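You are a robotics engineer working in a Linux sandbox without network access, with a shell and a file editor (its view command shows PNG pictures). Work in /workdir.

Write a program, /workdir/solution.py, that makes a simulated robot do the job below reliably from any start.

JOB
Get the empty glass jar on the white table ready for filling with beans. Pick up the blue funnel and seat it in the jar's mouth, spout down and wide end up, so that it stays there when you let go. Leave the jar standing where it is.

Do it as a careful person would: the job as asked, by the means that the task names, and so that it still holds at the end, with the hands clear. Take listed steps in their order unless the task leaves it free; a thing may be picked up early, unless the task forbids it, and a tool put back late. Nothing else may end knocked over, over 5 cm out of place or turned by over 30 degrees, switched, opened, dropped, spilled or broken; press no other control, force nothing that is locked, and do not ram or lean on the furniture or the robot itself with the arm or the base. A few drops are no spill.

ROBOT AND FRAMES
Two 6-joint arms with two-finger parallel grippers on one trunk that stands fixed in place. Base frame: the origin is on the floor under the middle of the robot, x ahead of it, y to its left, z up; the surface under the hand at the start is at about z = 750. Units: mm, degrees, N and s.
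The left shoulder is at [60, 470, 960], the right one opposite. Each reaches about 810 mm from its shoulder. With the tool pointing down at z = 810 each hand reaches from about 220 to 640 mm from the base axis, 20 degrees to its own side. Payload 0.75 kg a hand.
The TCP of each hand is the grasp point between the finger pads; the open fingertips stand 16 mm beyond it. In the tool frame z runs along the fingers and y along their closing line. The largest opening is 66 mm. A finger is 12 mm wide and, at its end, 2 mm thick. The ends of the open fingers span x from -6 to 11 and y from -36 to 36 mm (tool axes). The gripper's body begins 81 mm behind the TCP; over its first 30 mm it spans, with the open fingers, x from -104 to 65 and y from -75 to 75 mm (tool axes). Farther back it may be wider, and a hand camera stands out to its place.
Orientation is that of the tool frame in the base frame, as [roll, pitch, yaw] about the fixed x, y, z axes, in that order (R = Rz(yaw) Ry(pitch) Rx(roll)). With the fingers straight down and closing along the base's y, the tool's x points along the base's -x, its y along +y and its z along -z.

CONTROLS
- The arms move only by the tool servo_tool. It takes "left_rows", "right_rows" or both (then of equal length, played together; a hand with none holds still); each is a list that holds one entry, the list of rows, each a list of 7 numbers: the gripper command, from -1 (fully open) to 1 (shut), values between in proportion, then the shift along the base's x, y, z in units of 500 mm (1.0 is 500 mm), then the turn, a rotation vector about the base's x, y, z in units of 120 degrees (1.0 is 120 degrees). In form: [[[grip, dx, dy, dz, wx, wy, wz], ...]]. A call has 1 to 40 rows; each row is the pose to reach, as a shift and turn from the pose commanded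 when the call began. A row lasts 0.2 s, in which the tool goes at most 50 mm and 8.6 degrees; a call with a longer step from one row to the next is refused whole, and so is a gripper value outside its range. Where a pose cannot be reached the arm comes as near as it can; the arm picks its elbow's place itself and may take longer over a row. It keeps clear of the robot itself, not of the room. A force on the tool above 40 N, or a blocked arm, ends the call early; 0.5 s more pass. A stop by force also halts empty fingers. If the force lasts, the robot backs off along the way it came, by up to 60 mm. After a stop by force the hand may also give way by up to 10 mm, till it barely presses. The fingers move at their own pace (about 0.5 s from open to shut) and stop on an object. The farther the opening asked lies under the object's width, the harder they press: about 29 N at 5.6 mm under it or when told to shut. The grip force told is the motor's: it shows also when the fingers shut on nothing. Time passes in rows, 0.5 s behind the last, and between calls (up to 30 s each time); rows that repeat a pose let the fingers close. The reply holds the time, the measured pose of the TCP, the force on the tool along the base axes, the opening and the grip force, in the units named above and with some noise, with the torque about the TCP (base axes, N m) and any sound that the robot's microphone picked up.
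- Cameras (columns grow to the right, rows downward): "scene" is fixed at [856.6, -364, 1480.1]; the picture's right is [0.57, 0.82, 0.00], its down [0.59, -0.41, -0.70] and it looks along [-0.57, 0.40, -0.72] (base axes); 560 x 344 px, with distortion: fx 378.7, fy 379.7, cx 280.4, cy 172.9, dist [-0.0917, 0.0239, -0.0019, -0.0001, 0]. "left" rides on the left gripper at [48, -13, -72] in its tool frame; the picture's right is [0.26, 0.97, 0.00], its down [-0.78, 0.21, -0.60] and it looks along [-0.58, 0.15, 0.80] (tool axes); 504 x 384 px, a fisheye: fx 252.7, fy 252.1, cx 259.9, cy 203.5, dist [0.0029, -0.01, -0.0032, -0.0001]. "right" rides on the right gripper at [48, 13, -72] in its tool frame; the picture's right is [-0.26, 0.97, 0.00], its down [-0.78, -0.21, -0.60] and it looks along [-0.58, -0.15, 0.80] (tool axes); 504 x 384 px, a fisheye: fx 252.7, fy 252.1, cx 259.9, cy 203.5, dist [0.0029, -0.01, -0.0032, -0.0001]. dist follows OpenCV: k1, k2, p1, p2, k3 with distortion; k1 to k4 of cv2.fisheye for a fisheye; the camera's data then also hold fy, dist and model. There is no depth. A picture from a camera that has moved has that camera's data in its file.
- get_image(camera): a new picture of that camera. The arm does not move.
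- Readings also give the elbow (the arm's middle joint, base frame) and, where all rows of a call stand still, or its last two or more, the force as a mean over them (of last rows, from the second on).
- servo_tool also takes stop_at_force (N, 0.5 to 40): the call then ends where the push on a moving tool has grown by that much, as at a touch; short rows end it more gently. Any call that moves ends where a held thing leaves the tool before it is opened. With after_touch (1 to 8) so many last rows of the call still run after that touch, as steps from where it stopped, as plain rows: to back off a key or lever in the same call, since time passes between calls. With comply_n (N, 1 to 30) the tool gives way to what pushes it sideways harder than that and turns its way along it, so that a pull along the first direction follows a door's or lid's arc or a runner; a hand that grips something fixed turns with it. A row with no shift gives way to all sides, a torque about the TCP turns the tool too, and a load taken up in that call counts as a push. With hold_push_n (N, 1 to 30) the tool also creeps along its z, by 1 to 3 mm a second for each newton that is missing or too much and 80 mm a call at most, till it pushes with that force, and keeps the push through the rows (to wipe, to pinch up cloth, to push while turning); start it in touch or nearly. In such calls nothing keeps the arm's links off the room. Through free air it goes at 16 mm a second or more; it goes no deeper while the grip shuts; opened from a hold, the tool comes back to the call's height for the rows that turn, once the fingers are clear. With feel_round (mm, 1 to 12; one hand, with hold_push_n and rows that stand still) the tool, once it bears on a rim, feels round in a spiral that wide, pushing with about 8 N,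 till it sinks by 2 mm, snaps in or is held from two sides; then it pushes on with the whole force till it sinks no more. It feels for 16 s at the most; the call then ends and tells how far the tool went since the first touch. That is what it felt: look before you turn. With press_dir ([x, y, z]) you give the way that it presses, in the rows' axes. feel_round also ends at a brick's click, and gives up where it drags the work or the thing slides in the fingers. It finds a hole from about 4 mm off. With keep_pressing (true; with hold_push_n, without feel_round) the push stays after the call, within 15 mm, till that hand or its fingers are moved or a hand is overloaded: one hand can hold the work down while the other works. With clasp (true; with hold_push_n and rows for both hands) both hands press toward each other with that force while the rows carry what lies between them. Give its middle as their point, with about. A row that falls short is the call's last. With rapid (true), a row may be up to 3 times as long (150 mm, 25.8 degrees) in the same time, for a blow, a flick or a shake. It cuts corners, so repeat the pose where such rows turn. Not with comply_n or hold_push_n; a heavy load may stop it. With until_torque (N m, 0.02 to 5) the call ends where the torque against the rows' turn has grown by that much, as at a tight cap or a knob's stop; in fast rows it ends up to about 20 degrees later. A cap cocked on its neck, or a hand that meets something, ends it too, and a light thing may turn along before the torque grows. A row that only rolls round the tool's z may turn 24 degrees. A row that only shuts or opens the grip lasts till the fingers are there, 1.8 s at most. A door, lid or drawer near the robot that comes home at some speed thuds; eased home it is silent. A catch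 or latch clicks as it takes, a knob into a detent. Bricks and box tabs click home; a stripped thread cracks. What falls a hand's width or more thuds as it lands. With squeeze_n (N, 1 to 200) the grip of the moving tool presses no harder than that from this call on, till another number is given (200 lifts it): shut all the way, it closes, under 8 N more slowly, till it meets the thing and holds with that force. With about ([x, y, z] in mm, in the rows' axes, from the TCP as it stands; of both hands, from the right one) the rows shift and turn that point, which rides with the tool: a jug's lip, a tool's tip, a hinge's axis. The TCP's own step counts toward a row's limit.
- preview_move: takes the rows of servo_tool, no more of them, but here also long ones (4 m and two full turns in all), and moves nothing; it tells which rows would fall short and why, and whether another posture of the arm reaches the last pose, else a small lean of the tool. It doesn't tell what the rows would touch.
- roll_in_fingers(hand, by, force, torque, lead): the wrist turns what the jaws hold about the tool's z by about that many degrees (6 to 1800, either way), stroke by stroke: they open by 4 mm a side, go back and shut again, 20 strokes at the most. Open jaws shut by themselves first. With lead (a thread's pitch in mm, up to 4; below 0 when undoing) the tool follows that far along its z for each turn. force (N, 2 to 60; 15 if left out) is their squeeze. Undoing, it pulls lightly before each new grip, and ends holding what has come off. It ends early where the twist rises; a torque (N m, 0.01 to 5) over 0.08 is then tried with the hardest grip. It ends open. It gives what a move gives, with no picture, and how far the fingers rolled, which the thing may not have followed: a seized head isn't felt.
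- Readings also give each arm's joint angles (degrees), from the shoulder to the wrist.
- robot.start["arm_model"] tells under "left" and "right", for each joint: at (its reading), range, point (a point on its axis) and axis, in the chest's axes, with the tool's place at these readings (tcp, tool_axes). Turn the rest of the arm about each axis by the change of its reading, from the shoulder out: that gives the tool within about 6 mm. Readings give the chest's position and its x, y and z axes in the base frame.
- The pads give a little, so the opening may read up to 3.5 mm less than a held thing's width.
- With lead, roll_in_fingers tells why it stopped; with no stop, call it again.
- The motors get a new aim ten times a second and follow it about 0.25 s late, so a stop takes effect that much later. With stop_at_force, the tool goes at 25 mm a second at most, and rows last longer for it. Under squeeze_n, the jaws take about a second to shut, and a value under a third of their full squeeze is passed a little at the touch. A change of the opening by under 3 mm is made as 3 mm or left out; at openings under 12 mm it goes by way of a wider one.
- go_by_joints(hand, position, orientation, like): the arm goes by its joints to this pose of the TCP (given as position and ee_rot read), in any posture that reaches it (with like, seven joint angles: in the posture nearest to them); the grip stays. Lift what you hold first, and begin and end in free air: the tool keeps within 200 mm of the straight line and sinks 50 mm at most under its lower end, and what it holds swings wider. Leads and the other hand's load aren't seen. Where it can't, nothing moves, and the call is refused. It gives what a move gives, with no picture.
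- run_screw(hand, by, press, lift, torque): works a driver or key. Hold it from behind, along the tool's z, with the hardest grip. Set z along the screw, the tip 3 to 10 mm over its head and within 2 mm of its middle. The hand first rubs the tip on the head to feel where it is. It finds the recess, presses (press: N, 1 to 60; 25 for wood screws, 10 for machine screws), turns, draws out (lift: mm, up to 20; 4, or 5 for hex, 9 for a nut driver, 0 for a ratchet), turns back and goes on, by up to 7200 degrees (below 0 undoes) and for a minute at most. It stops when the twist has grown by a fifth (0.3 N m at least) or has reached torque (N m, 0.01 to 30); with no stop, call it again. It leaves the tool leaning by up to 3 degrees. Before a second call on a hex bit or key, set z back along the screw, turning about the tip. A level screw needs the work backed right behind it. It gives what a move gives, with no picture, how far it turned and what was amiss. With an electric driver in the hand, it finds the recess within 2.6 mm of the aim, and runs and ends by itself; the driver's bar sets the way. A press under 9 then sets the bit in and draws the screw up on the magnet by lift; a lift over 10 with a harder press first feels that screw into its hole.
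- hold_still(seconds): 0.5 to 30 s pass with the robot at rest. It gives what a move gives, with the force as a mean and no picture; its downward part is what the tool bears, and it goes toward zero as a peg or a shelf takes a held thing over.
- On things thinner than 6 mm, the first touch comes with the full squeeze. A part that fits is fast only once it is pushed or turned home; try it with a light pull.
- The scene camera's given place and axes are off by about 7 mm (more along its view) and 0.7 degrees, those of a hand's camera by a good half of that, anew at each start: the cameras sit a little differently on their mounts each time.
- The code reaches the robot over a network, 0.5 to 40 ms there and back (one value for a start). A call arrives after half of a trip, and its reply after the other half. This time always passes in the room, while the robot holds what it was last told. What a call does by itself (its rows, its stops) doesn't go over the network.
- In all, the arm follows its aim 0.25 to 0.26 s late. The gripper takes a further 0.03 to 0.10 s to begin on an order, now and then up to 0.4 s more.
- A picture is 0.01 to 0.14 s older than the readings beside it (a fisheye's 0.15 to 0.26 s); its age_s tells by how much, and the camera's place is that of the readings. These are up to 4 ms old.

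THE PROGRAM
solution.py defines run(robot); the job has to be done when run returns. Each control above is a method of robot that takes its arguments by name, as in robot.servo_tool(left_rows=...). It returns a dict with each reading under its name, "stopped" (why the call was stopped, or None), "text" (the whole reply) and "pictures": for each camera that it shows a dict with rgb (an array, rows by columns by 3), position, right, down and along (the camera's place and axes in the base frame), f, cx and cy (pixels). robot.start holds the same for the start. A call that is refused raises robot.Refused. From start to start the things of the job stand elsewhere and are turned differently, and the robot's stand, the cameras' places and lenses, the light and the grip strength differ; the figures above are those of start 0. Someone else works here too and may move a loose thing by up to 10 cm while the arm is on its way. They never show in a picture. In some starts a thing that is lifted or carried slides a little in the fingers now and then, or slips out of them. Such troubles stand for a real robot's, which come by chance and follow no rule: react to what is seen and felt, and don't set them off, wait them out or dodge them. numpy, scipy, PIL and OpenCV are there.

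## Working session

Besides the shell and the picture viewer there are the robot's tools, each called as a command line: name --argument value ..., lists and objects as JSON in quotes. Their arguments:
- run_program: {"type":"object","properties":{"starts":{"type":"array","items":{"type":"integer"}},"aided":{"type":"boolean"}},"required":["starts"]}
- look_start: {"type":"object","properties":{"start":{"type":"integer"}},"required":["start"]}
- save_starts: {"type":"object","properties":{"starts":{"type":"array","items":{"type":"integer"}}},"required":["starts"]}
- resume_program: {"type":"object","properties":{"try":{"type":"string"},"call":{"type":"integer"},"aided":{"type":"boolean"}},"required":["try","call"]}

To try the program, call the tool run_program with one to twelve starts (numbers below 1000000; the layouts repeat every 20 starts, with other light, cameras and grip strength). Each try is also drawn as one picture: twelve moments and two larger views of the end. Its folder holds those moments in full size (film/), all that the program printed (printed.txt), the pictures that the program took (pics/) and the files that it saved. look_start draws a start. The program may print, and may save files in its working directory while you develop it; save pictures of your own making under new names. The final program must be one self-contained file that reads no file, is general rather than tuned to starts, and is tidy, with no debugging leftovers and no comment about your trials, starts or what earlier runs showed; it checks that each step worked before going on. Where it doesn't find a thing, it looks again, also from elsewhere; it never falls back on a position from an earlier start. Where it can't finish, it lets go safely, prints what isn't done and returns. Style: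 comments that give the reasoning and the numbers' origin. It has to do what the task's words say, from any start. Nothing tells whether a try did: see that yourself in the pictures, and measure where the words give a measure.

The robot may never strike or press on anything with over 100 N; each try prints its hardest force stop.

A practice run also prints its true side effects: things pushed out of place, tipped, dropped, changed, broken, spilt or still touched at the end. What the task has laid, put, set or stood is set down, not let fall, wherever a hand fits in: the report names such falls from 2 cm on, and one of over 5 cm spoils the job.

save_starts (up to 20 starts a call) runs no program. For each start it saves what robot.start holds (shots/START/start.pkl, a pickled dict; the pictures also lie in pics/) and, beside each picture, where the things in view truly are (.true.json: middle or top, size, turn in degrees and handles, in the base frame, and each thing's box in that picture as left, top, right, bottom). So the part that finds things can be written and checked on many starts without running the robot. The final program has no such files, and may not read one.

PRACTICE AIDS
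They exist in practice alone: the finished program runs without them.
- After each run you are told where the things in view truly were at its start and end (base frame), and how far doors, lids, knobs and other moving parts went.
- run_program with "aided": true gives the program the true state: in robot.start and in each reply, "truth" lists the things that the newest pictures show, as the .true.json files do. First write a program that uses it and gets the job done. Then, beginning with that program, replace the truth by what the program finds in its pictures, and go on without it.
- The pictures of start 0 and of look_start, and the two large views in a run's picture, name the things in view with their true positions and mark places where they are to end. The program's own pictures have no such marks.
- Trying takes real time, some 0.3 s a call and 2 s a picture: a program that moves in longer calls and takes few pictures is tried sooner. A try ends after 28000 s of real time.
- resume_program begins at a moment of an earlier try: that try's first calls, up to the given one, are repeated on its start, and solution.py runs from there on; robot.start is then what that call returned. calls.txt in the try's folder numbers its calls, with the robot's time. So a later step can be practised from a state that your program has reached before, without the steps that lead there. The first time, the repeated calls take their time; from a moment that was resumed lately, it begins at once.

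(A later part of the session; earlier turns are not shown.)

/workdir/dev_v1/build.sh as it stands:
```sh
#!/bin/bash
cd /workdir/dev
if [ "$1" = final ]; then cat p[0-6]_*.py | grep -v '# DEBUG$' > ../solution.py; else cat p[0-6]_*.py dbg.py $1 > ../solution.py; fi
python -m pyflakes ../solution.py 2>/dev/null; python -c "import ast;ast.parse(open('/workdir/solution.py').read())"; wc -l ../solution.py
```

```bash
cd /workdir/dev; cat p3*.py p4*.py
```

```text
# ------------------------------------------------------------------------------------ the jar
# Its frame: origin in the middle of the mouth, z up, x toward a corner of the eight-sided body.
# Clear glass shows as thin dark lines where its wall is seen edge-on, and its floor as a grey patch.


def octagon(radius, z):
    corners = ring(radius, z, 8)
    sides = np.roll(corners, -1, 0) - corners
    shares = (np.arange(8) + 0.5) / 8
    return ((corners[:, None] + shares[:, None] * sides[:, None]).reshape(-1, 3),
            np.repeat(unit(sides), 8, 0))


def circle(radius, z):
    return ring(radius, z, 64), np.cross(UP, ring(1, 0, 64))


UPRIGHTS = np.vstack([ring(54, z, 8) for z in np.linspace(-95, -40, 4)])
JAR_LINES = [circle(40.5, -2.5), circle(36.8, -17), octagon(53.5, -26), octagon(53.5, -111),
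             octagon(54.5, -107), (UPRIGHTS, np.tile(UP, (len(UPRIGHTS), 1)))]
JAR_POINTS, JAR_TANGENTS = (np.vstack(part) for part in zip(*JAR_LINES))
JAR_PART = np.concatenate([[i] * len(points) for i, (points, _) in enumerate(JAR_LINES)])
LIP, NECK, SHOULDER, FLOOR, BASE, UPRIGHT = range(6)


class Glass:
    """How much a picture looks like the jar's lines, at any pixel and across any direction."""

    def __init__(self, view, hidden=None, blur=1.1):
        self.view = view
        grey = np.minimum(view.rgb.max(2) * 0.5 + view.rgb.mean(2) * 0.5, 1.15)
        slopes = [gaussian_filter(grey, blur, order=order) * blur ** sum(order)
                  for order in ((0, 2), (1, 1), (2, 0), (0, 1), (1, 0))]
        # Only the table can show through the glass: wide dark areas are something else.
        ground = cv2.morphologyEx(grey, cv2.MORPH_CLOSE, np.ones((7, 7)))
        open_ = cv2.erode(((ground > 0.55) & ~view.blue).astype(np.uint8), np.ones((5, 5))) > 0
        if hidden is not None:
            open_ &= ~hidden
        self.maps = np.dstack(slopes + [np.ones_like(grey)]) * open_[..., None]

    def read(self, pixels, normals):
        """Line strength, step strength (lighter along the normal) and whether the pixel is in view."""
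        shape = pixels.shape[:-1]
        flat = pixels.reshape(-1, shape[-1], 2).astype(np.float32)
        values = np.vstack([cv2.remap(self.maps[..., 3 * i:3 * i + 3], flat, None, cv2.INTER_LINEAR)
                            .reshape(-1, 3).T for i in (0, 1)])
        xx, xy, yy, x, y, seen = values.reshape(6, *shape)
        nx, ny = normals[..., 0], normals[..., 1]
        across = xx * nx * nx + 2 * xy * nx * ny + yy * ny * ny
        askew = np.abs(xx + yy - across) + np.abs((yy - xx) * nx * ny + xy * (nx * nx - ny * ny))
        step = x * nx + y * ny
        line = across - askew - 0.5 * np.abs(step)
        step = step - np.abs(y * nx - x * ny) - np.abs(across)
        return np.clip(line / 0.05, 0, 1), np.clip(step / 0.025, 0, 1), seen

    def trace(self, points, tangents):
        """Pixels of points on the jar's lines, and the lines' normals there, pointing outward."""
        pixels = self.view.project(points)
        return pixels, unit(self.view.project(points + tangents) - pixels)[..., ::-1] * [-1, 1]

    def evidence(self, pixels, normals, part):
        line, step, seen = self.read(pixels, normals)
        return np.where(part == FLOOR, 0.7 * step, line), seen

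    def fit(self, guess, trust, reach=4.0):
        """Draw the model onto the lines near it.  trust holds what leaving the guess costs per mm
        and per degree.  Gives the pose, the share of the lines in view that are found there, and
        the share of them that is in view."""
        x, steps = np.zeros(6), np.arange(-2, 2.1, 0.2)
        for width in np.geomspace(reach, 0.8, 12):
            frame = nudged(guess, x)
            points = place(frame, JAR_POINTS)
            pixels, normals = self.trace(points, JAR_TANGENTS @ frame[:3, :3].T)
            found, _ = self.evidence(pixels + (steps * width)[:, None, None] * normals, normals, JAR_PART)
            found = found * np.exp(-steps ** 2 / 2)[:, None]
            offset = width * steps @ found / (found.sum(0) + 1e-6)
            weight = found.max(0)
            slopes = np.column_stack([((self.view.project(place(nudged(frame, d), JAR_POINTS)) - pixels)
                                       * normals).sum(1) for d in np.eye(6)])
            x += np.linalg.solve(slopes.T * weight @ slopes + np.diag(trust) ** 2,
                                 1.3 * slopes.T @ (weight * offset) - np.square(trust) * x)
        frame = nudged(guess, x)
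        return (frame, *self.match(frame))

    def match(self, frame):
        pixels, normals = self.trace(place(frame, JAR_POINTS), JAR_TANGENTS @ frame[:3, :3].T)
        found, seen = self.evidence(pixels + np.arange(-1, 1.1, 0.5)[:, None, None] * normals, normals, JAR_PART)
        seen = seen.min(0) > 0.9
        return found.max(0)[seen].sum() / max(seen.sum(), 40), seen.mean()

    def search(self, low, high, step):
        """Likely poses of the jar, standing on the table between these corners, best first."""
        xs, ys = np.arange(low[0], high[0], step), np.arange(low[1], high[1], step)
        spots = np.stack(np.meshgrid(xs, ys, [TABLE_Z + JAR_HEIGHT], indexing="ij"), -1).reshape(-1, 3)
        pixels = self.view.project(spots)
        shown = np.flatnonzero(((pixels > 0) & (pixels < self.view.size)).all(1))
        scores = np.zeros((3, len(spots)))
        for k, score in enumerate(scores):
            axes = turn(UP * k * 15 * DEG)
            points, tangents = JAR_POINTS[::3] @ axes.T, JAR_TANGENTS[::3] @ axes.T
            for some in np.array_split(shown, len(shown) // 3000 + 1):
                if len(some):
                    score[some] = self.evidence(*self.trace(spots[some, None] + points, tangents),
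                                                JAR_PART[::3])[0].mean(1)
        best = scores.max(0).reshape(len(xs), len(ys))
        peaks = np.flatnonzero((best == cv2.dilate(best, np.ones((5, 5)))) & (best > 0.03))
        return [pose(turn(UP * scores[:, i].argmax() * 15 * DEG), spots[i])
                for i in sorted(peaks, key=lambda i: -best.flat[i])[:8]]


def find_jar(view, low=(170, -560), high=(800, 560), hidden=None):
    """The jar's pose, if the picture shows it standing between these corners.  Of the model's
    lines a jar shows about half, other things a quarter at the most."""
    pixel = view.pixel_size(np.r_[np.add(low, high) / 2, TABLE_Z + JAR_HEIGHT])
    starts = Glass(view, hidden, max(1.3, 1.5 / pixel)).search(low, high, 4.0)
    glass = Glass(view, hidden, max(0.9, 0.9 / pixel))
    trust = [0.1, 0.1, 0.3, 0.6, 0.6, 0.1] if view.fisheye else [0.1, 0.1, 3, 9, 9, 0.1]
    best, least = None, 0.32
    for start, yaw in itertools.product(starts, (0, 15, 30)):
        frame, found, seen = glass.fit(start @ pose(turn(UP * yaw * DEG), 0), trust, max(2.0, 3 / pixel))
        if found * min(seen / 0.75, 1) > least:
            best, least = frame, found * min(seen / 0.75, 1)
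    print("  find jar", None if best is None else best[:3, 3], None if best is None else best[:2, 2] / DEG, round(least, 2))  # DEBUG
    return best


def track_jar(view, guess, trust, hidden=None):
    pixel = view.pixel_size(guess[:3, 3])
    return Glass(view, hidden, max(0.9, 0.9 / pixel)).fit(guess, trust, max(1.5, 3 / pixel))


# ------------------------------------------------------------------------------------ the arms

FULL_OPENING = 66.0
FINGER_TIP = 16.0
# A finger's end, from its outline in the hand cameras: (z, least x, most x, inner y, outer y),
# y counted from the pad's face.
FINGER_SECTIONS = [(FINGER_TIP, -4.0, 5.6, -0.65, 1.3), (-29.0, -18.5, 15.3, 3.0, 18.8)]
FINGER_BOUNDS = [(18, -7, 9, -3, 4), (-10, -25, 16, -3, 28), (-45, -40, 28, -3, 50), (-70, -70, 0, -3, 50)]
# Half the angle by which a joint's command has to turn back before the joint follows (friction).
JOINT_SLACK = np.array([0.15, 0.9, 0.45, 0.12, 0.2, 0.2]) * DEG
PARKED = np.array([0, -10, 100, 0, 90, 0]) * DEG


def hand_points(opening):
    """Points on the hand, in the tool frame: fingertips, fingers, camera, body and wrist."""
    return np.array([*itertools.product((-5, 6), (-opening / 2 - 3, opening / 2 + 3), [FINGER_TIP]),
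                     *itertools.product((-18, 16), (-opening / 2 - 20, opening / 2 + 20), [-30]),
                     *itertools.product((30, 68), (-33, 33), [-58]),
                     *itertools.product((-104, -50, 10, 65), (-75, -25, 25, 75), (-81, -111)),
                     *itertools.product((-45, 45), (-45, 45), (-160, -220))], float)


def about_y(a):
    c, s, o = np.cos(a), np.sin(a), np.zeros_like(a)
    return np.moveaxis(np.array([[c, o, s], [o, o + 1, o], [-s, o, c]]), (0, 1), (-2, -1))


def about_z(a):
    c, s, o = np.cos(a), np.sin(a), np.zeros_like(a)
    return np.moveaxis(np.array([[c, -s, o], [s, c, o], [o, o, o + 1]]), (0, 1), (-2, -1))


def finger_solids(opening, sections=FINGER_SECTIONS):
    return [np.array([(x, side * (opening / 2 + y), z) for z, x0, x1, y0, y1 in sections
                      for x in (x0, x1) for y in (y0, y1)]) for side in (-1, 1)]


class Trouble(Exception):
    """A step did not work; the job goes on with a fresh look at the table."""


class Arm:
    """One arm with its gripper and camera.  Joint angles here are geometric, alike for both arms:
    bearing, upper arm from the vertical, elbow bend, forearm roll, wrist bend, hand roll."""

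    def __init__(self, robot, side, readings):
        self.robot, self.side, self.readings = robot, side, readings
        model = robot.start["arm_model"][side]
        shoulder, elbow, wrist = np.array(model["point"], float)[[1, 3, 5]]
        self.shoulder = shoulder + robot.start["chest position"]
        self.upper, self.fore = np.linalg.norm(elbow - shoulder), np.linalg.norm(wrist - elbow)
        self.hand = np.linalg.norm(model["tcp"] - wrist)
        self.slack = np.zeros(6)        # where in its slack each joint's command stands
        self.grip = -1.0
        self.held = None                # the funnel's pose in the tool frame, while it is held
        camera = np.array(robot.start["pictures"][side]["position"], float)
        self.mount = place(np.linalg.inv(self.tool), camera)     # the camera in the tool frame
        self.mount_proof = 0

    @property
    def tool(self):
        axes = Rotation.from_euler("xyz", self.readings[self.side + "_ee_rot"], degrees=True)
        return pose(axes.as_matrix(), self.readings[self.side + "_position"])

    @property
    def opening(self):
        return self.readings[self.side + "_grip_width"]

    @property
    def load(self):
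        """The held funnel's pose."""
        return self.tool @ self.held

    @property
    def grasp(self):
        """The tool's pose in the held funnel's frame."""
        return np.linalg.inv(self.held)

    def joints(self, tool):
        """Joint angles for a pose or a stack of poses, elbow up and wrist bent downward."""
        to_wrist = tool[..., :3, 3] - self.hand * tool[..., :3, 2] - self.shoulder
        span = np.linalg.norm(to_wrist, axis=-1)
        bend = np.arccos(np.clip((span ** 2 - self.upper ** 2 - self.fore ** 2)
                                 / (2 * self.upper * self.fore), -1, 1))
        bearing = np.arctan2(to_wrist[..., 1], to_wrist[..., 0])
        lean = (np.arccos(to_wrist[..., 2] / span)
                - np.arctan2(self.fore * np.sin(bend), self.upper + self.fore * np.cos(bend)))
        m = np.swapaxes(about_z(bearing) @ about_y(lean + bend), -1, -2) @ tool[..., :3, :3]
        return np.stack([bearing, lean, bend, np.arctan2(m[..., 1, 2], m[..., 0, 2]),
                         np.arccos(np.clip(m[..., 2, 2], -1, 1)),
                         np.arctan2(m[..., 2, 1], -m[..., 2, 0])], -1)

    def tool_at(self, q):
        upper = about_z(q[0]) @ about_y(q[1])
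        fore = upper @ about_y(q[2])
        axes = fore @ about_z(q[3]) @ about_y(q[4]) @ about_z(q[5])
        return pose(axes, self.shoulder + self.upper * upper[:, 2] + self.fore * fore[:, 2]
                    + self.hand * axes[:, 2])

    def strain(self, tools, spare=0.0):
        """Cost of poses: 0 in the middle of the joints' ranges, 1 for each joint at its last
        usable angle, infinite beyond.  The usable angles keep some degrees off the joints' stops,
        off the stretched elbow and off the straight wrist, where the arm is hard to steer."""
        q = self.joints(tools) / DEG
        last = np.array([[-120, -85, 30, -150, 14, -166], [120, 77, 155, 150, 120, 166]])
        easy = np.array([[-90, -40, 55, -60, 40, -120], [90, 65, 130, 60, 100, 120]])
        over = np.maximum(((q[..., None, :] - easy) / (last - easy)).max(-2), 0)
        return np.where(over.max(-1) > 1 + spare, np.inf, (over ** 2).sum(-1))

    def play(self, path, **options):
        """Run through these joint angles, a row each.  Each joint's command leads by its slack in
        the way that the joint goes, else a joint that turns back would stay behind by 2 cm."""
        start = self.joints(self.tool)
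        origin, slack, before, rows = self.tool_at(start), self.slack, start, []
        last = origin
        for q in path:
            slack = np.clip(slack + 12 * (q - before), -JOINT_SLACK, JOINT_SLACK)
            aim, before = self.tool_at(q + slack - self.slack), q
            shift, spin = gap(last, aim)
            count = math.ceil(max(np.linalg.norm(shift) / 48, np.linalg.norm(spin) / DEG / 8.3, 1))
            for share in np.arange(1, count + 1) / count:
                row = gap(origin, nudged(last, np.r_[shift, spin / DEG] * share))
                rows.append([self.grip, *(row[0] / 500).tolist(), *(row[1] / DEG / 120).tolist()])
            last = aim
        reply = self.robot.servo_tool(**{self.side + "_rows": [rows + rows[-1:]]}, **options)
        self.readings.update(reply)
        # A joint that has stuck stands in its slack by what it is behind; one that has run, at the edge.
        reached = self.joints(self.tool)
        stuck = np.exp(-np.abs(reached - start) / (0.6 * DEG))
        self.slack = np.clip(slack + stuck * (before - reached), -JOINT_SLACK, JOINT_SLACK)
        print(f"  play {self.side} t {reply['t']} n {len(rows)} miss", np.round(gap(self.tool_at(before), self.tool)[0], 1), "w", self.opening, "F", reply[self.side + "_wrist_force"], "q", np.round(reached / DEG).astype(int), reply["stopped"] or "")  # DEBUG
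        if reply["stopped"]:
            raise Trouble(f"the {self.side} arm was stopped: {reply['stopped']}")

    def raised(self, tool):
        """The pose lifted till the hand and what it holds are above all things."""
        lift = TRAVEL_Z - place(tool, hand_points(FULL_OPENING))[:, 2].min()
        if self.held is not None:
            lift = max(lift, CARRY_Z - place(tool @ self.held, FUNNEL_POINTS)[:, 2].min())
        return shifted(tool, UP * max(0.0, lift))

    def travel(self, goal):
        """A long move above all things.  The joints go in step, which keeps them in their ranges."""
        self.move(self.raised(self.tool), within=10)
        aim = self.joints(self.raised(goal))
        while True:
            start = self.joints(self.tool)
            way = [self.tool_at(q) for q in np.linspace(start, aim, 12)]
            pace = 38 if self.held is None else 25
            count = math.ceil(11 * max(max(np.linalg.norm(shift) / pace, np.linalg.norm(spin) / DEG / 7)
                                       for shift, spin in map(gap, way, way[1:])) + 1e-6)
            path = np.linspace(start, aim, count + 1)[1:23]     # under half a turn a call
            self.play([self.joints(self.raised(self.tool_at(q))) for q in path])
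            if count <= 22:
                return

    def park(self):
        """Fold up beside the shoulder, out of the other arm's way."""
        if np.linalg.norm(gap(self.tool, self.tool_at(PARKED))[0]) > 40:
            self.travel(self.tool_at(PARKED))

    def move(self, goal, pace=20.0, within=1.5):
        """A straight move, repeated until the reading is that near to the goal."""
        for _ in range(4):
            start = self.tool
            shift, spin = gap(start, goal)
            if np.linalg.norm(shift) < within and np.linalg.norm(spin) < max(1, within / 2) * DEG:
                return
            count = min(math.ceil(max(np.linalg.norm(shift) / pace, np.linalg.norm(spin) / DEG / 5)), 25)
            self.play([self.joints(nudged(start, np.r_[shift, spin / DEG] * share))
                       for share in np.arange(1, count + 1) / count])

    def set_fingers(self, opening, **options):
        self.grip = float(np.clip(1 - 2 * opening / FULL_OPENING, -1, 1))
        self.play([self.joints(self.tool)] * 2, **options)

    def look(self):
        picture = self.robot.get_image(camera=self.side)["pictures"][self.side]
        view = View(picture)
        self.find_mount(view)
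        view.origin = place(self.tool, self.mount)
        view.covered = grown(view.dark, 1) & silhouette(view, finger_solids(self.opening, FINGER_BOUNDS), self.tool)
        LOG.append(dict(cam=self.side, pic=picture, tool=self.tool, opening=self.opening, mount=self.mount, t=self.readings["t"]))  # DEBUG
        return view

    def find_mount(self, view):
        """The camera sits some 3 mm off its stated place along each axis; the outlines of the
        open fingers tell by how much.  The picture that shows most of them counts."""
        if self.opening < FULL_OPENING - 3 or self.mount_proof > 220:
            return
        tool, solids = self.tool, finger_solids(self.opening)
        view.origin = place(tool, self.mount)
        tips = view.project(place(tool, [(0, side * self.opening / 2, 10) for side in (-1, 1)]))
        edge = view.outline(cv2.GaussianBlur(view.rgb[..., 2], (0, 0), 0.6) < 0.4)
        edge = edge[np.linalg.norm(edge[:, None] - tips, axis=2).min(1) < 55]
        if len(edge) < 120:
            return
        outline = Outline(view, edge)

        def misses(offset):
            return outline.misses(solids, shifted(tool, -tool[:3, :3] @ offset))

        guesses = sorted(itertools.product((-7.0, -3.5, 0.0, 3.5, 7.0), repeat=3),
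                         key=lambda offset: np.minimum(np.abs(misses(offset)), 4).mean())
        fit = min((least_squares(misses, guess, loss="cauchy") for guess in guesses[:3]),
                  key=lambda result: result.cost)
        proof = np.sum(np.abs(fit.fun) < 1)
        print("  mount", self.side, np.round(self.mount + fit.x, 1), proof, len(edge))  # DEBUG
        if proof > max(self.mount_proof, 150) and np.abs(fit.x).max() < 14:
            self.mount, self.mount_proof = self.mount + fit.x, proof
```

```bash
cd /workdir/dev; cat p5*.py p6*.py
```

```text
# ------------------------------------------------------------------------------------ planning
# The funnel is wider than the fingers open, so they pinch its wall, one inside and one outside.
# Where its mouth is out of reach (upside down, or facing away), they take its spout and lay it
# down anew.  A grasp is the tool's pose in the funnel's frame.

WALL_SLOPE = 10 * DEG       # the band under the rim tapers by this much
WALL_DEPTH = 14.0           # the band is 26 mm deep, then the cone would meet the inner finger
WALL_OPENING = 36.0         # leaves 17 mm on either side of the wall
SPOUT_MIDDLE = -63.0        # the 12 mm wide fingers then keep off the cone
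SPOUT_OPENING = 48.0        # leaves 10 mm on either side of the spout
SPOUT_DEPTH = 6.0           # of the fingertips past the spout's axis, which lies 15 mm over the table
FIRST_LOOK = 110.0          # from here the whole funnel shows, even 3 cm off its expected place
HOVER = 70.0                # over the seat; the spout then clears the jar's mouth by 28 mm
PLINTH_X, PLINTH_Z = 170.0, 835.0       # front and top of the plate that the arms stand on
STANDING = poses_tilted([0], [0], range(0, 360, 10))
# On its side, mouth toward the arms; at 80 degrees its band lies flat and the hand has more room.
LYING = poses_tilted([LYING_TILT, 80], ROLLS, range(105, 256, 30))


def wall_grasp(bearing, lean, side):
    """Pinching the wall at this bearing and leaning along it; a positive lean lowers the camera.
    side tells which finger is outside."""
    outward = np.array([math.cos(bearing), math.sin(bearing), 0])
    down = -UP * math.cos(WALL_SLOPE) - outward * math.sin(WALL_SLOPE)
    y = side * (outward * math.cos(WALL_SLOPE) - UP * math.sin(WALL_SLOPE))
    z = turn(-y * lean) @ down
    middle = outward * (FUNNEL_RADIUS - 0.7) + down * WALL_DEPTH / 2
    return pose(np.column_stack([np.cross(y, z), y, z]),
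                middle - z * (FINGER_TIP - WALL_DEPTH / 2 / math.cos(lean)))


def spout_grasp(bearing, slant):
    """Across the spout, slanted from its end toward this bearing.  With a positive slant the wide
    end points away from the camera."""
    axes = turn(UP * bearing) @ turn([0, slant, 0])
    return pose(axes, UP * SPOUT_MIDDLE - axes[:, 2] * (FINGER_TIP - SPOUT_DEPTH))


def wall_grasps():
    """All grasps with their costs.  The tabs cover 32 degrees to either side of the x axis, and
    a finger 20 more.  The camera sees the funnel and the jar best with a slight positive lean."""
    grasps, costs = [], []
    for half, offset, lean, side in itertools.product((90, 270), range(-35, 36, 10), range(-55, 46, 10), (-1, 1)):
        grasps.append(wall_grasp((half + offset) * DEG, lean * DEG, side))
        costs.append(0.2 * (offset / 35) ** 2 + ((lean - 15) / (25 if lean > 15 else 55)) ** 2)
    return np.array(grasps), np.array(costs)


WALL_GRASPS, WALL_COSTS = wall_grasps()
# Slanted further, the funnel would leave the picture on one side, and meet the fingers on the other.
SPOUT_GRASPS = np.array([spout_grasp(bearing * DEG, slant * DEG) for bearing in range(0, 360, 10)
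                         for slant in (-60, -50, -40, 40, 50, 60, 70, 80, 90, 98)])


def by_wall(grasps):
    """Whether a grasp, or a stack of like ones, is of the wall: those of the spout are near the axis."""
    return bool(np.linalg.norm(grasps[..., :2, 3], axis=-1).min() > FUNNEL_RADIUS / 2)


def opening_for(grasps):
    return WALL_OPENING if by_wall(grasps) else SPOUT_OPENING


def stood_off(funnel, grasps, distance):
    """The tool drawn back from a grasp, or from a stack of them.  From the wall it goes half-way
    between the directions of the fingers and of the wall, which both lie in the wall's plane."""
    closing, along = grasps[..., :3, 1], grasps[..., :3, 2]
    wall = unit(UP - closing * closing[..., 2:]) if by_wall(grasps) else 0
    return funnel @ shifted(grasps, distance * unit(wall - along))


def clutter_in(view):
    """Places of the coloured things on the table (bowls, a sponge), all under 6 cm high."""
    rgb = cv2.GaussianBlur(view.rgb, (0, 0), 1.0)
    coloured = (np.ptp(rgb, axis=2) > 0.2) & ~grown(view.blue, 4)
    spots = view.on_level(np.argwhere(coloured)[::5, ::-1], TABLE_Z + 35)[:, :2]
    return cKDTree(np.vstack([spots, [(-1e4, 0)]]))


def bare_table(view, spots):
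    """For each spot, whether the picture shows nothing but the table's white for 6 cm around."""
    grey = cv2.GaussianBlur(view.rgb, (0, 0), 0.8)
    plain = (grey.min(2) > 0.6) & (np.ptp(grey, axis=2) < 0.1)
    pixels = view.project(spots[:, None] + np.vstack([ring(r, 0, 16) for r in (12, 28, 44, 60)]))
    return (view.shows(pixels) & (sample(plain * 1.0, pixels) > 0.5)).all(1)


class Planner:
    """Weighs arm poses against the joints' ranges and the things on the table.  A cost of 1 is
    about that of a joint at the end of its range, or of a hand within 1 cm of something."""

    def __init__(self, arms):
        self.arms = arms
        self.jar = self.clutter = self.bare = None
        self.failed = []        # tool poses of grasps that did not hold

    def take_in(self, views):
        """Note the things to keep clear of, and the bare spots that both arms reach.  Those well
        in from the table's edge come first, so that a funnel that tips over stays on the table."""
        self.clutter = clutter_in(views[0])
        spots = np.array([*itertools.product(range(300, 560, 20), range(-300, 301, 20), [TABLE_Z])])
        spots = spots[np.any([bare_table(view, spots) for view in views], 0)
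                      & (self.clutter.query(spots[:, :2])[0] > 110)]
        self.bare = spots[np.argsort(np.hypot(spots[:, 0] - 390, spots[:, 1]) + np.abs(spots[:, 1]))]

    def seats(self):
        """The funnel in the jar, in all turns about its axis."""
        return shifted(STANDING, [*self.jar[:2, 3], SEAT_Z - TABLE_Z - FUNNEL_HEIGHT])

    def rests(self, grasps, funnel):
        """The poses in which these grasps can put the funnel down, and the cost of going on from
        each.  They are on a few bare spots that leave a hand room beside the jar, or for want of
        one where the funnel was picked up."""
        spots = []
        for spot in self.bare[np.linalg.norm(self.bare[:, :2] - self.jar[:2, 3], axis=1) > 170]:
            if len(spots) < 6 and all(np.linalg.norm(spot - other) > 130 for other in spots):
                spots.append(spot)
        spots = np.array(spots or [funnel[:3, 3]]) * [1, 1, 0]
        seating = {arm: self.seating(arm) for arm in self.arms}
        onward = [min((self.picking(arm, shifted(STANDING[0], spot), WALL_GRASPS) + seating[arm]).min()
                      for arm in self.arms) + 0.25 * rank for rank, spot in enumerate(spots)]
        frames = STANDING if by_wall(grasps) else LYING
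        return np.vstack([shifted(frames, spot) for spot in spots]), np.repeat(onward, len(frames))

    def cost(self, arm, tools, opening):
        points = hand_points(opening) @ np.swapaxes(tools[..., :3, :3], -1, -2) + tools[..., None, :3, 3]
        x, z = points[..., 0], points[..., 2]
        to_jar = np.maximum(np.linalg.norm(points[..., :2] - self.jar[:2, 3], axis=-1) - JAR_RADIUS,
                            z - TABLE_Z - JAR_HEIGHT)
        room = np.min([z - TABLE_Z, to_jar, np.maximum(x - PLINTH_X, z - PLINTH_Z)], 0).min(-1)
        low = (z < TABLE_Z + 70) & (room > 0)[..., None]
        near = np.full(z.shape, np.inf)
        near[low] = self.clutter.query(points[low][:, :2], distance_upper_bound=35)[0]
        return (arm.strain(tools) + np.where(room < 5, np.inf, (np.maximum(40 - room, 0) / 30) ** 2)
                + 2 * np.clip(1 - near.min(-1) / 35, 0, 1))

    def picking(self, arm, funnel, grasps):
        """Cost of each grasp: looking, coming near, gripping and lifting."""
        tools = funnel @ grasps
        stages = [stood_off(funnel, grasps, FIRST_LOOK), stood_off(funnel, grasps, 45), tools,
                  shifted(tools, UP * (CARRY_Z - TABLE_Z))]
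        tried = sum((np.linalg.norm(tools[:, :3, 3] - tool[:3, 3], axis=1) < 30) & (turned(tools, tool) < 25)
                    for tool in self.failed)
        return np.max([self.cost(arm, stage, opening_for(grasps)) for stage in stages], 0) + tried

    def setting(self, arm, targets, grasps):
        """Cost of bringing the funnel down to each of the targets with each of the grasps."""
        tools = targets[:, None] @ grasps
        height = max(HOVER, CARRY_Z + FUNNEL_HEIGHT - targets[0, 2, 3])
        return np.maximum(self.cost(arm, tools, opening_for(grasps)), arm.strain(shifted(tools, UP * height)))

    def seating(self, arm):
        return WALL_COSTS + self.setting(arm, self.seats(), WALL_GRASPS).min(0)

    def choose(self, funnel, busy=None):
        """The arm and the grasp for the next pick, and whether it leads straight to the jar; None
        if all are out of reach.  Where one arm can't reach both things with ease, it pays to put
        the funnel down between the arms first."""
        sunk = TABLE_Z - lowest(funnel)     # a camera's error, unless the funnel lies on something
        funnel = shifted(funnel, UP * sunk) if sunk > -30 else funnel
        options = []
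        ways = [(WALL_GRASPS, WALL_COSTS + 1)]      # putting it down costs one more pick, or two
        ways += [(SPOUT_GRASPS, 2.5)] * (tilt_of(funnel) > 40)
        for grasps, detour in ways:
            rests, onward = self.rests(grasps, funnel)
            for arm in self.arms:
                # A slight liking for the hand's present pose keeps the choice from flipping between equals.
                unlike = np.minimum(turned(funnel @ grasps, arm.tool) / 40, 1) if arm is busy else 1
                picking = self.picking(arm, funnel, grasps) + 0.6 * unlike
                if by_wall(grasps):
                    options.append((picking + self.seating(arm), arm, grasps, True))
                costs, some = picking + detour, np.isfinite(picking)
                if some.any():
                    costs[some] += (self.setting(arm, rests, grasps[some]) + onward[:, None]).min(0)
                    options.append((costs, arm, grasps, False))
        costs, arm, grasps, direct = min(options, key=lambda option: option[0].min())
        print("  options", [(o[1].side, "direct" if o[3] else "stand" if by_wall(o[2]) else "lay", round(float(o[0].min()), 2)) for o in options])  # DEBUG
        return (arm, grasps[np.argmin(costs)], direct) if np.isfinite(costs.min()) else None


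# ------------------------------------------------------------------------------------ the job

# What leaving the expected pose costs in a fit, per mm and per degree (see fit_funnel).
NEAR_TRUST = [0.25, 0.25, 0.25, 0.8, 0.8, 0.5]
HELD_TRUST = [0.3, 0.3, 0.3, 0.4, 0.4, 0.4]
JAR_TRUST = [0.5, 0.5, 0.7, 4, 4, 2]
LOOKOUTS = [("left", 120), ("right", -120), ("left", 400), ("right", -400)]     # (hand, y)
ATTEMPTS = 14       # a fall can cost four: the fall, laying down, changing hands and seating


def seating_error(funnel, jar):
    """Tilt (degrees), sideways offset and height (mm) of the funnel against its seat in the jar."""
    in_jar = np.linalg.inv(jar) @ funnel
    waist = place(in_jar, [0, 0, -SEAT_HEIGHT])
    return tilt_of(in_jar), np.linalg.norm(waist[:2]), waist[2]


class Job:
    """The fixed camera tells where to go, to 2 or 3 cm.  All finer work is done on what the working
    hand's camera shows, so that the errors of the hand's reading cancel."""

    def __init__(self, robot):
        self.robot = robot
        readings = dict(robot.start)
        self.arms = {side: Arm(robot, side, readings) for side in ("left", "right")}
        self.planner = Planner(list(self.arms.values()))
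        self.picked_at = None

    # ---- finding things

    def scene(self):
        picture = self.robot.get_image(camera="scene")["pictures"]["scene"]
        LOG.append(dict(cam="scene", pic=picture))  # DEBUG
        return View(picture)

    def lookouts(self):
        """Fresh views of the table: as the arms stand, then with both out of the fixed camera's
        way, then from a hand held over each part of the table."""
        yield [self.scene()] + [arm.look() for arm in self.arms.values()]
        self.park()
        yield [self.scene()] + [arm.look() for arm in self.arms.values()]
        for side, y in LOOKOUTS:
            self.go(self.arms[side], pose(turn([0, math.pi, 0]), [290, y, 1040]))
            yield [self.arms[side].look(), self.scene()]

    def survey(self):
        """Find the jar, the things to keep clear of, and the funnel, whose pose it gives."""
        lack = "no camera shows the jar"
        for views in self.lookouts():
            # A jar with the funnel in it is hard to make out; it then counts as it was last seen.
            self.planner.jar = next((jar for jar in map(find_jar, views) if jar is not None), self.planner.jar)
            if self.planner.jar is None:
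                continue
            self.planner.take_in(views)
            lack = "no camera shows the funnel where it can be grasped"
            for view in views:
                funnel = find_funnel(view, [other for other in views if other is not view], self.planner.jar)
                if funnel is not None:  # DEBUG
                    note("survey", funnel, self.planner.jar, views.index(view) - len(views))  # DEBUG
                if funnel is not None and self.planner.choose(funnel) is not None:
                    return funnel
        raise Trouble(lack)

    def park(self, but=None):
        for arm in self.arms.values():
            if arm is not but:
                arm.park()

    def go(self, arm, goal):
        self.park(but=arm)
        arm.travel(goal)
        arm.move(goal, within=6)

    # ---- picking up

    def pick(self, funnel):
        """Pick the funnel up.  Gives the arm, and whether it can go straight on to the jar."""
        arm, grasp, direct, funnel = self.line_up(funnel)
        arm.set_fingers(opening_for(grasp))
        try:
            for distance, near in ((80, 12), (42, 4), (0, 3)):
                funnel = self.close_in(arm, funnel, grasp, distance, near)
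            arm.set_fingers(0)
            arm.held = np.linalg.inv(arm.tool) @ funnel
            if not self.check_hold(arm, arm.look()):
                raise Trouble("the funnel has shifted as the fingers shut")
        except Trouble:
            self.planner.failed.append(funnel @ grasp)
            self.let_go(arm, funnel, grasp, FIRST_LOOK)
            raise
        self.picked_at = funnel
        # The plinth overhangs the table, and could strip the funnel off the fingers.
        overhang = PLINTH_X + 25 - place(funnel, FUNNEL_POINTS)[:, 0].min()
        if overhang > 0:
            arm.move(shifted(arm.tool, (overhang, 0, 8)), pace=10, within=6)
        arm.move(arm.raised(arm.tool), pace=15, within=10)
        return arm, direct

    def line_up(self, funnel):
        """Bring a hand before the best grasp, as judged from that hand's own view of the funnel,
        which may have been moved while the arm was on its way."""
        busy = None
        for _ in range(5):
            choice = self.planner.choose(funnel, busy)
            if choice is None:
                raise Trouble("no grasp of the funnel is within reach")
            arm, grasp, _ = choice
            post = stood_off(funnel, grasp, FIRST_LOOK)
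            if arm is busy and np.less(apart(arm.tool, post), (60, 30)).all():
                return *choice, funnel
            self.go(arm, post)
            busy, view = arm, arm.look()
            funnel = find_funnel(view, [self.scene()], self.planner.jar)
            if funnel is None:
                raise Trouble("the funnel is not where it was seen")
            middle = self.planner.jar[:2, 3]
            if np.linalg.norm(funnel[:2, 3] - middle) < 220:        # near enough to be in the hand's way
                jar = find_jar(view, middle - 50, middle + 50)
                self.planner.jar = self.planner.jar if jar is None else jar
            note("first look", funnel, None, -2)  # DEBUG
        raise Trouble("the funnel is somewhere else at each look")

    def close_in(self, arm, funnel, grasp, distance, near):
        """Go to this distance from the grasp, correcting by the hand's camera till it is that near."""
        for _ in range(3):
            goal = stood_off(funnel, grasp, distance)
            if not np.isfinite(arm.strain(goal, spare=0.3)):
                raise Trouble("the grasp has turned out to be out of reach")
            arm.move(goal, pace=12, within=near * 0.7)
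            seen, match = track_funnel(arm.look(), funnel, NEAR_TRUST)
            note(f"close in {distance} match {match:.2f} moved {np.round(apart(seen, funnel), 1)}", seen)  # DEBUG
            if match < 0.45 or np.greater(apart(seen, funnel), (20, 15)).any():
                raise Trouble("the funnel is not where it was a moment ago")
            funnel = seen
            if np.less(apart(arm.tool, stood_off(funnel, grasp, distance)), (near, 6)).all():
                break
        return funnel

    @staticmethod
    def check_hold(arm, view):
        """Measure how the funnel sits in the fingers; False if the picture does not tell.  Where it
        slides, it turns about their closing line.  Shut on its wall they read about 2 mm, empty 0."""
        best, frame = 0.0, None
        for twist in (0, 12, -12, 25, -25, 40, -40):
            pivot = pose(turn([0, twist * DEG, 0]), UP * 9) @ pose(np.eye(3), -UP * 9)
            seen, match = track_funnel(view, arm.tool @ pivot @ arm.held, HELD_TRUST)
            if match > best + 0.1:
                best, frame = match, seen
            if best > 0.65:
                break
        if frame is not None:  # DEBUG
            note(f"hold match {best:.2f} w {arm.opening} slid {np.round(gap(arm.held, np.linalg.inv(arm.tool) @ frame)[0], 1)} {np.round(gap(arm.held, np.linalg.inv(arm.tool) @ frame)[1] / DEG, 1)}", frame)  # DEBUG
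        if arm.opening < 0.6 and best < 0.65:
            arm.held = None
            raise Trouble("the funnel is not in the fingers")
        if best > 0.4:
            arm.held = np.linalg.inv(arm.tool) @ frame
        return best > 0.4

    @staticmethod
    def let_go(arm, funnel, grasp, distance):
        """Open the fingers and draw them back the way that they came."""
        arm.held = None
        arm.set_fingers(opening_for(grasp))
        arm.move(stood_off(funnel, grasp, distance), pace=15, within=8)

    # ---- setting down

    def easiest(self, arm, targets, onward=0):
        """The target for the held funnel that suits the arm best, or None if all are out of reach."""
        costs = self.planner.setting(arm, targets, arm.grasp[None])[:, 0] + onward
        return targets[np.argmin(costs + turned(targets, arm.load) / 500)] if np.isfinite(costs.min()) else None

    def viewpoint(self, arm, view, hover, visited):
        """A tool pose from which the hand's camera sees the jar past the held funnel: near the hover,
        since the reading's errors change with the posture, and not where it has looked in vain."""
        hidden = grown(view.blue | view.dark, 12) * 1.0
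        jar = JAR_POINTS[::3] + [*self.planner.jar[:2, 3], TABLE_Z + JAR_HEIGHT]
        points = np.vstack([jar + shift for shift in ring(20, 0, 4)])       # it may stand a little off

        def merit(step):
            tool = nudged(hover, step) @ arm.grasp
            pixels = view.project(place(arm.tool @ np.linalg.inv(tool), points))
            shown = np.mean(view.shows(pixels) & (sample(hidden, pixels) < 0.5))
            known = any(np.less(apart(tool, other), (40, 15)).all() for other in visited)
            effort = np.linalg.norm(step[:3]) / 500 + np.linalg.norm(step[3:]) / 150 + 0.2 * arm.strain(tool)
            return shown - effort - 0.3 * known

        shifts = np.vstack([ring(r, 0, 16) for r in (5, 35, 65, 95)])
        spins = np.vstack([(0, 0, 0), ring(18, 0, 8), 25 * UP, -25 * UP])
        return nudged(hover, max(map(np.hstack, itertools.product(shifts, spins)), key=merit)) @ arm.grasp

    def sight_jar(self, arm, view):
        """Carry the funnel to beside the jar and measure the jar with the hand's own camera.  Gives
        the jar and the seat, or None if the jar can't be reached or seen with this grasp."""
        visited = []
        for attempt in range(3):
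            seat = self.easiest(arm, self.planner.seats())
            if seat is None:
                return None
            visited.append(self.viewpoint(arm, view, shifted(seat, UP * HOVER), visited))
            self.go(arm, visited[-1])
            view = arm.look()
            if not self.check_hold(arm, view):
                return None
            jar = find_jar(view, seat[:2, 3] - 60, seat[:2, 3] + 60, self.in_the_way(arm, view))
            if jar is not None:
                note("sight jar", None, jar)  # DEBUG
                return jar, seat
            # It may have been moved: look farther around, then with the fixed camera.
            jar = find_jar(view, seat[:2, 3] - 150, seat[:2, 3] + 150, self.in_the_way(arm, view))
            jar = find_jar(self.scene()) if jar is None else jar
            if jar is None and attempt == 1:
                arm.park()
                jar, view = find_jar(self.scene()), arm.look()
            if jar is not None:
                self.planner.jar = jar
        return None

    @staticmethod
    def in_the_way(arm, view):
        return grown(silhouette(view, FUNNEL_SOLIDS, arm.load), 4)

    def seat(self, arm, jar, seat):
        """Lower the funnel into the jar's mouth, let go, and check that it sits there well."""
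        self.planner.jar = jar
        for height, near in ((HOVER, 8), (30, 4), (10, 3), (1.5, 2.5)):
            for _ in range(3):
                lean = swing(UP, jar[:3, 2])
                goal = pose(lean @ seat[:3, :3], place(jar, UP * (SEAT_HEIGHT + height))) @ arm.grasp
                # The hand's reading is askew by as much as the jar seems to lean, and so the jar seems
                # to drift as the hand moves.
                shift = gap(arm.tool, goal)[0]
                drift = lean.T @ shift - shift
                arm.move(shifted(goal, drift), pace=12, within=near * 0.7)
                view = arm.look()
                if not self.check_hold(arm, view):
                    raise Trouble("the funnel has shifted in the fingers")
                expected = shifted(jar, drift)
                jar, found, seen = track_jar(view, expected, JAR_TRUST, self.in_the_way(arm, view))
                tilt, offset, above = seating_error(arm.load, jar)
                note(f"jar h {height} found {found:.2f} seen {seen:.2f} moved {np.round(gap(expected, jar)[0], 1)} error {tilt:.1f} {offset:.1f} {above:.1f}", None, jar)  # DEBUG
                if seen > 0.1 and found < 0.2:
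                    raise Trouble("the jar is not where it was a moment ago")
                if tilt < 3 and offset < near and abs(above - height) < near + 1:
                    break
        funnel = arm.load
        self.let_go(arm, funnel, arm.grasp, 60)
        funnel, match = track_funnel(arm.look(), funnel, HELD_TRUST)
        tilt, offset, above = seating_error(funnel, jar)
        note(f"seated match {match:.2f} error {tilt:.1f} {offset:.1f} {above:.1f}", funnel)  # DEBUG
        if match < 0.5 or tilt > 9 or offset > 12 or abs(above) > 10:
            raise Trouble("the funnel does not sit well")

    def put_down(self, arm):
        """Stand the funnel on its spout, or lay it on its side if it is held by the spout.  The
        force reading is too rough to tell the touch; it shows as the funnel riding up in the
        fingers, or as the hand staying behind its aim."""
        target = self.easiest(arm, *self.planner.rests(arm.grasp, self.picked_at))
        if target is None:
            raise Trouble("no bare spot is within this arm's reach")
        self.go(arm, shifted(target, UP * 40) @ arm.grasp)
        self.check_hold(arm, arm.look())
        arm.move(shifted(target, UP * 18) @ arm.grasp, pace=10, within=3)
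        self.check_hold(arm, arm.look())
        free, aim = arm.held, arm.tool
        for _ in range(12):
            aim = shifted(aim, -UP * 3)
            arm.play([arm.joints(aim)])
            self.check_hold(arm, arm.look())
            rise, behind = lowest(arm.load) - lowest(arm.tool @ free), arm.tool[2, 3] - aim[2, 3]
            print(f"   put: lowest {lowest(arm.tool @ free):.1f} rise {rise:.1f} behind {behind:.1f}")  # DEBUG
            if rise + max(behind, 0) / 3 > 2.2:
                break
        self.let_go(arm, arm.load, arm.grasp, FIRST_LOOK)

    # ---- the whole

    def holder(self):
        return next((arm for arm in self.arms.values() if arm.held is not None), None)

    def attempt(self):
        """Go on from how things stand.  True once the funnel sits in the jar and the hands are clear."""
        arm, direct = self.holder(), True
        if arm is None:
            for hand in self.arms.values():
                if hand.grip > -1:
                    hand.move(hand.raised(hand.tool), within=10)
                    hand.set_fingers(FULL_OPENING)
            arm, direct = self.pick(self.survey())
        else:
            arm.move(arm.raised(arm.tool), pace=15, within=10)
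        view = arm.look()
        fit_to_seat = self.check_hold(arm, view) and direct and by_wall(arm.grasp)
        sighted = self.sight_jar(arm, view) if fit_to_seat else None
        if sighted is None:
            self.put_down(arm)
            return False
        self.seat(arm, *sighted)
        self.park()
        view = self.scene()
        funnel = find_funnel(view, jar=self.planner.jar)
        if funnel is not None:  # DEBUG
            note("last look", funnel, self.planner.jar)  # DEBUG
        if funnel is not None and not over_jar(view, view.project(funnel[:3, 3]), self.planner.jar):
            raise Trouble("the funnel has not stayed in the jar")
        return True

    def withdraw(self):
        """Put the funnel down if it is still held, and take the hands out of the way."""
        if self.holder() is not None:
            self.put_down(self.holder())
        self.park()


def run(robot):
    job = Job(robot)
    for _ in range(ATTEMPTS):
        try:
            if job.attempt():
                print("The funnel sits in the jar's mouth.")
                return
        except (Trouble, robot.Refused) as trouble:
            print(f"Looking again: {trouble}")
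    try:
        job.withdraw()
    except (Trouble, robot.Refused) as trouble:
        print(f"Could not withdraw: {trouble}")
    print("Not done: the funnel does not sit in the jar.")
```

```bash
cd /workdir/dev; cat dbg.py dg.sh x_drop.py x_resume.py show.py; ./build.sh final; ls /workdir /workdir/* | head -80
```

```text
import pickle, traceback
LOG = []
np.set_printoptions(precision=1, suppress=True, linewidth=170)
def note(text, funnel=None, jar=None, at=-1):
    out = f"[{len(LOG) + at}] {text}"
    if funnel is not None:
        LOG[at]["funnel"] = funnel
        out += f" | F {funnel[:3, 3]} ax {funnel[:2, 2] / DEG} tilt {tilt_of(funnel):.0f} yaw {math.atan2(funnel[1, 0], funnel[0, 0]) / DEG:.0f}"
    if jar is not None:
        LOG[at]["jar"] = jar
        out += f" | J {jar[:3, 3]} ax {jar[:2, 2] / DEG}"
    print(out)
_print, _out = print, []
def print(*a):
    text = " ".join(map(str, a)); _out.append(text)
    if text[:1].isupper(): _print(text)
_run = run
def run(robot):
    try:
        _run(robot)
    finally:
        pickle.dump(LOG, open("log.pkl", "wb")); open("debug.txt", "w").write("\n".join(_out) + "\n")
#!/bin/bash
# condensed debug log
grep -v -E "^  readings|^   put|mount" /workdir/runs/$1/debug.txt | grep -v -E "^  play .*\] $" | cut -c1-${2:-170}

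_seat, DROPS = Job.sight_jar, [4]
def seat(self, arm, view):
    if DROPS[0] == 0:
        return _seat(self, arm, view)
    DROPS[0] -= 1
    rng = np.random.default_rng(int(self.planner.jar[0, 3] * 100) + DROPS[0])
    spots = [s for s in self.planner.bare if np.linalg.norm(s[:2] - self.planner.jar[:2, 3]) > 140 and s[0] > 350]
    spot = shifted(STANDING, spots[rng.integers(min(60, len(spots)))] * [1, 1, 0])
    target = self.easiest(arm, spot); spot = spot[0]
    if target is not None:
        arm.travel(target @ np.linalg.inv(arm.held))
    start = arm.tool; d = np.r_[unit(rng.normal(size=2)) * rng.uniform(0, 20), 0, rng.normal(size=3) * 2]
    arm.held = None; arm.grip = 0.8
    try: arm.play([arm.joints(nudged(start, d * k)) for k in (1, 2, 3)])
    except Trouble as t: print("Stop", t)
    self.robot.hold_still(seconds=2)
    for c in ("scene", arm.side):
        T = [t for t in self.robot.get_image(camera=c)["truth"] if t["name"] == "funnel"]
        if T: print("Dropped from", spot[:2, 3], "to", T[0]["centre"], "tilt", T[0].get("tilt"), "yaw", T[0].get("yaw")); break
    raise Trouble('practice drop')
Job.sight_jar = seat
ATTEMPTS = 26


_run2 = run
def run(robot):
    s = dict(robot.start)
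    print("Keys", [k for k in ("arm_model", "pictures", "chest position") if k in s], list(s.get("pictures") or []))
    s.setdefault("arm_model", {'left': {'point': [[60.0, 470.0, -48.0], [60.0, 470.0, 0.0], [60.0, 470.0, 0.0], [159.6, 339.4, 258.0], [280.3, 181.1, 277.1], [340.7, 101.9, 286.7], [339.6, 103.2, 182.0]], 'tcp': [338.8, 104.3, 87.0]}, 'right': {'point': [[60.0, -470.0, -48.1], [60.0, -470.0, 0.0], [60.0, -470.0, 0.0], [126.8, -389.5, 287.4], [252.3, -238.0, 323.2], [315.1, -162.2, 341.0], [314.4, -163.0, 236.3]], 'tcp': [313.7, -163.7, 141.3]}})
    s["pictures"] = {c: robot.get_image(camera=c)["pictures"][c] for c in ("left", "right")}
    s.update({k: v for k, v in robot.servo_tool(left_rows=[[[-1,0,0,0,0,0,0]]*3], right_rows=[[[-1,0,0,0,0,0,0]]*3]).items() if k != "pictures"})
    robot.start = s
    _run2(robot)
import sys,pickle
for f in ('p0_head','p1_view','p2_funnel','p3_jar','p4_arm'):
    try: exec(open(f'/workdir/dev/{f}.py').read())
    except FileNotFoundError: pass
np.set_printoptions(precision=1,suppress=True,linewidth=170)
def getview(e):
    v=View(e['pic'])
    if 'tool' in e: v.origin=place(e['tool'],e['mount']); v.covered=grown(v.dark,1)&silhouette(v,finger_solids(e['opening'],FINGER_BOUNDS),e['tool'])
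    return v
def draw(e,label=''):
    v=getview(e); im=np.clip(v.rgb[:,:,::-1]*190,0,255).astype(np.uint8).copy()
    if e.get('funnel') is not None:
        m=silhouette(v,FUNNEL_SOLIDS,e['funnel']).astype(np.uint8)
        cv2.drawContours(im,cv2.findContours(m,cv2.RETR_EXTERNAL,cv2.CHAIN_APPROX_NONE)[0],-1,(0,0,255),1)
    if e.get('jar') is not None:
        for u in v.project(place(e['jar'],JAR_POINTS))[::2]: cv2.circle(im,tuple(np.round(u).astype(int)),0,(0,200,0),-1)
    cv2.putText(im,label,(5,22),0,0.7,(0,0,255),2)
    return cv2.resize(im,(504,384)) if im.shape[:2]!=(384,504) else im
def sheet(ims,out,cols=3,scale=1.0):
    ims=ims+[np.zeros_like(ims[0])]*(-len(ims)%cols)
    im=np.vstack([np.hstack(ims[r:r+cols]) for r in range(0,len(ims),cols)])
    cv2.imwrite(out,cv2.resize(im,None,fx=scale,fy=scale,interpolation=cv2.INTER_AREA))
def load(run):
    import glob
    return pickle.load(open(sorted(glob.glob(f'/workdir/runs/{run}/log.pkl'))[-1],'rb'))
if __name__=='__main__':
    ims=[]
    for a in sys.argv[1:]:
        run,_,idx=a.partition(':'); L=load(run)
        for i in (eval(f'[{idx}]') if idx else range(len(L))): ims.append(draw(L[i],f'{run[-7:]} {i} {L[i]["cam"]}'))
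    sheet(ims,'/workdir/v/z.png',4 if len(ims)>6 else 3,0.75 if len(ims)>6 else 0.9)
1254 ../solution.py
/workdir/solution.py

/workdir:
dev
dev_v1
pics
runs
shots
solution.py
start0
v

/workdir/dev:
base.py
build.sh
cam.py
dbg.py
dg.sh
e1.py
e2.py
e3.py
fun.py
jar.py
kin.py
p0_head.py
p1_view.py
p2_funnel.py
p3_jar.py
p4_arm.py
p5_plan.py
p6_job.py
show.py
t_all.py
t_bore.py
t_col.py
t_cov.py
t_cov2.py
t_cover.py
t_dbg.py
t_find.py
t_fing.py
t_fing2.py
t_force.py
t_fr.py
t_fr2.py
t_fun.py
t_fun3.py
t_held.py
t_hole.py
t_jar.py
t_jar2.py
t_jar3.py
t_m.py
t_mask.py
t_mount.py
t_plan.py
t_plat.py
t_prof.py
t_res.py
t_track.py
x_drop.py
x_resume.py

/workdir/dev_v1:
base.py
build.sh
cam.py
dbg.py
e1.py
e2.py
e3.py
fun.py
jar.py
kin.py
p0_head.py
p1_view.py
p2_funnel.py
p3_jar.py
p4_arm.py
p5_plan.py
```

run_program --starts '[100,101,102,103]'

```text
start 100: the program ran to its end; ended at 100 s after 88 calls; force stops 0; side effects: none; picture: runs/017_start100/film.png
truly, at the start (base frame, mm): funnel middle [512.0, 107.0, 786.0], turned -13.0 degrees; glass jar middle [482.0, -170.0, 806.0], turned 25.0 degrees
truly, at the end (base frame, mm): funnel middle [477.0, -170.0, 856.0], turned -9.0 degrees; sponge middle [365.0, 566.0, 766.0]; bowl middle [525.0, 565.0, 779.0], turned -90.0 degrees; glass stopper middle [552.0, -413.0, 772.0], turned -90.0 degrees; flour scoop middle [242.0, -745.0, 771.0], turned -10.0 degrees; kitchen scale middle [469.0, -746.0, 759.0], turned -92.0 degrees; glass jar middle [482.0, -170.0, 806.0], turned 25.0 degrees
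truly, parts that move: kitchen scale tare button slides from 0 (shut) to 2 (open) mm: -0 at the start, -0 to -0 on the way, -0 at the end
The funnel sits in the jar's mouth.

start 101: the program ran to its end; ended at 64 s after 52 calls; force stops 0; side effects: none; picture: runs/017_start101/film.png
truly, at the start (base frame, mm): funnel middle [345.0, 0.0, 786.0], turned 61.0 degrees; jar top [410.0, -179.0, 756.0], turned -139.0 degrees; glass jar middle [410.0, -179.0, 806.0], turned -139.0 degrees; bowl middle [571.0, -185.0, 779.0], turned -90.0 degrees; glass stopper middle [552.0, -463.0, 772.0], turned -90.0 degrees
truly, at the end (base frame, mm): funnel middle [408.0, -185.0, 856.0], turned 64.0 degrees; sponge middle [365.0, 516.0, 766.0]; bowl middle [525.0, 515.0, 779.0], turned -90.0 degrees; glass stopper middle [552.0, -463.0, 772.0], turned -90.0 degrees; glass jar middle [410.0, -179.0, 806.0], turned -139.0 degrees
Looking again: the funnel is not where it was a moment ago
The funnel sits in the jar's mouth.

start 102: the program ran to its end; ended at 102 s after 85 calls; force stops 0; side effects: none; picture: runs/017_start102/film.png
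truly, at the start (base frame, mm): funnel middle [604.0, 269.0, 786.0], turned 165.0 degrees; glass jar middle [508.0, -117.0, 806.0], turned -85.0 degrees
truly, at the end (base frame, mm): funnel middle [513.0, -117.0, 856.0], turned 171.0 degrees; sponge middle [415.0, 566.0, 766.0]; bowl middle [575.0, 565.0, 779.0], turned -90.0 degrees; flour scoop middle [292.0, -745.0, 771.0], turned -10.0 degrees; glass stopper middle [602.0, -413.0, 772.0], turned -90.0 degrees
The funnel sits in the jar's mouth.

start 103: the program ran to its end; ended at 53 s after 47 calls; force stops 0; side effects: none; picture: runs/017_start103/film.png
truly, at the start (base frame, mm): funnel middle [347.0, 102.0, 786.0], turned -156.0 degrees; glass jar middle [425.0, -140.0, 806.0], turned 68.0 degrees; glass stopper middle [502.0, -413.0, 772.0], turned -90.0 degrees; bowl middle [663.0, -135.0, 779.0], turned -90.0 degrees
truly, at the end (base frame, mm): funnel middle [431.0, -141.0, 856.0], turned -136.0 degrees; sponge middle [315.0, 566.0, 766.0]; bowl middle [475.0, 565.0, 779.0], turned -90.0 degrees; glass stopper middle [502.0, -413.0, 772.0], turned -90.0 degrees; flour scoop middle [192.0, -745.0, 771.0], turned -10.0 degrees; kitchen scale middle [419.0, -746.0, 759.0], turned -92.0 degrees; glass jar middle [425.0, -140.0, 806.0], turned 68.0 degrees
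The funnel sits in the jar's mouth.
```

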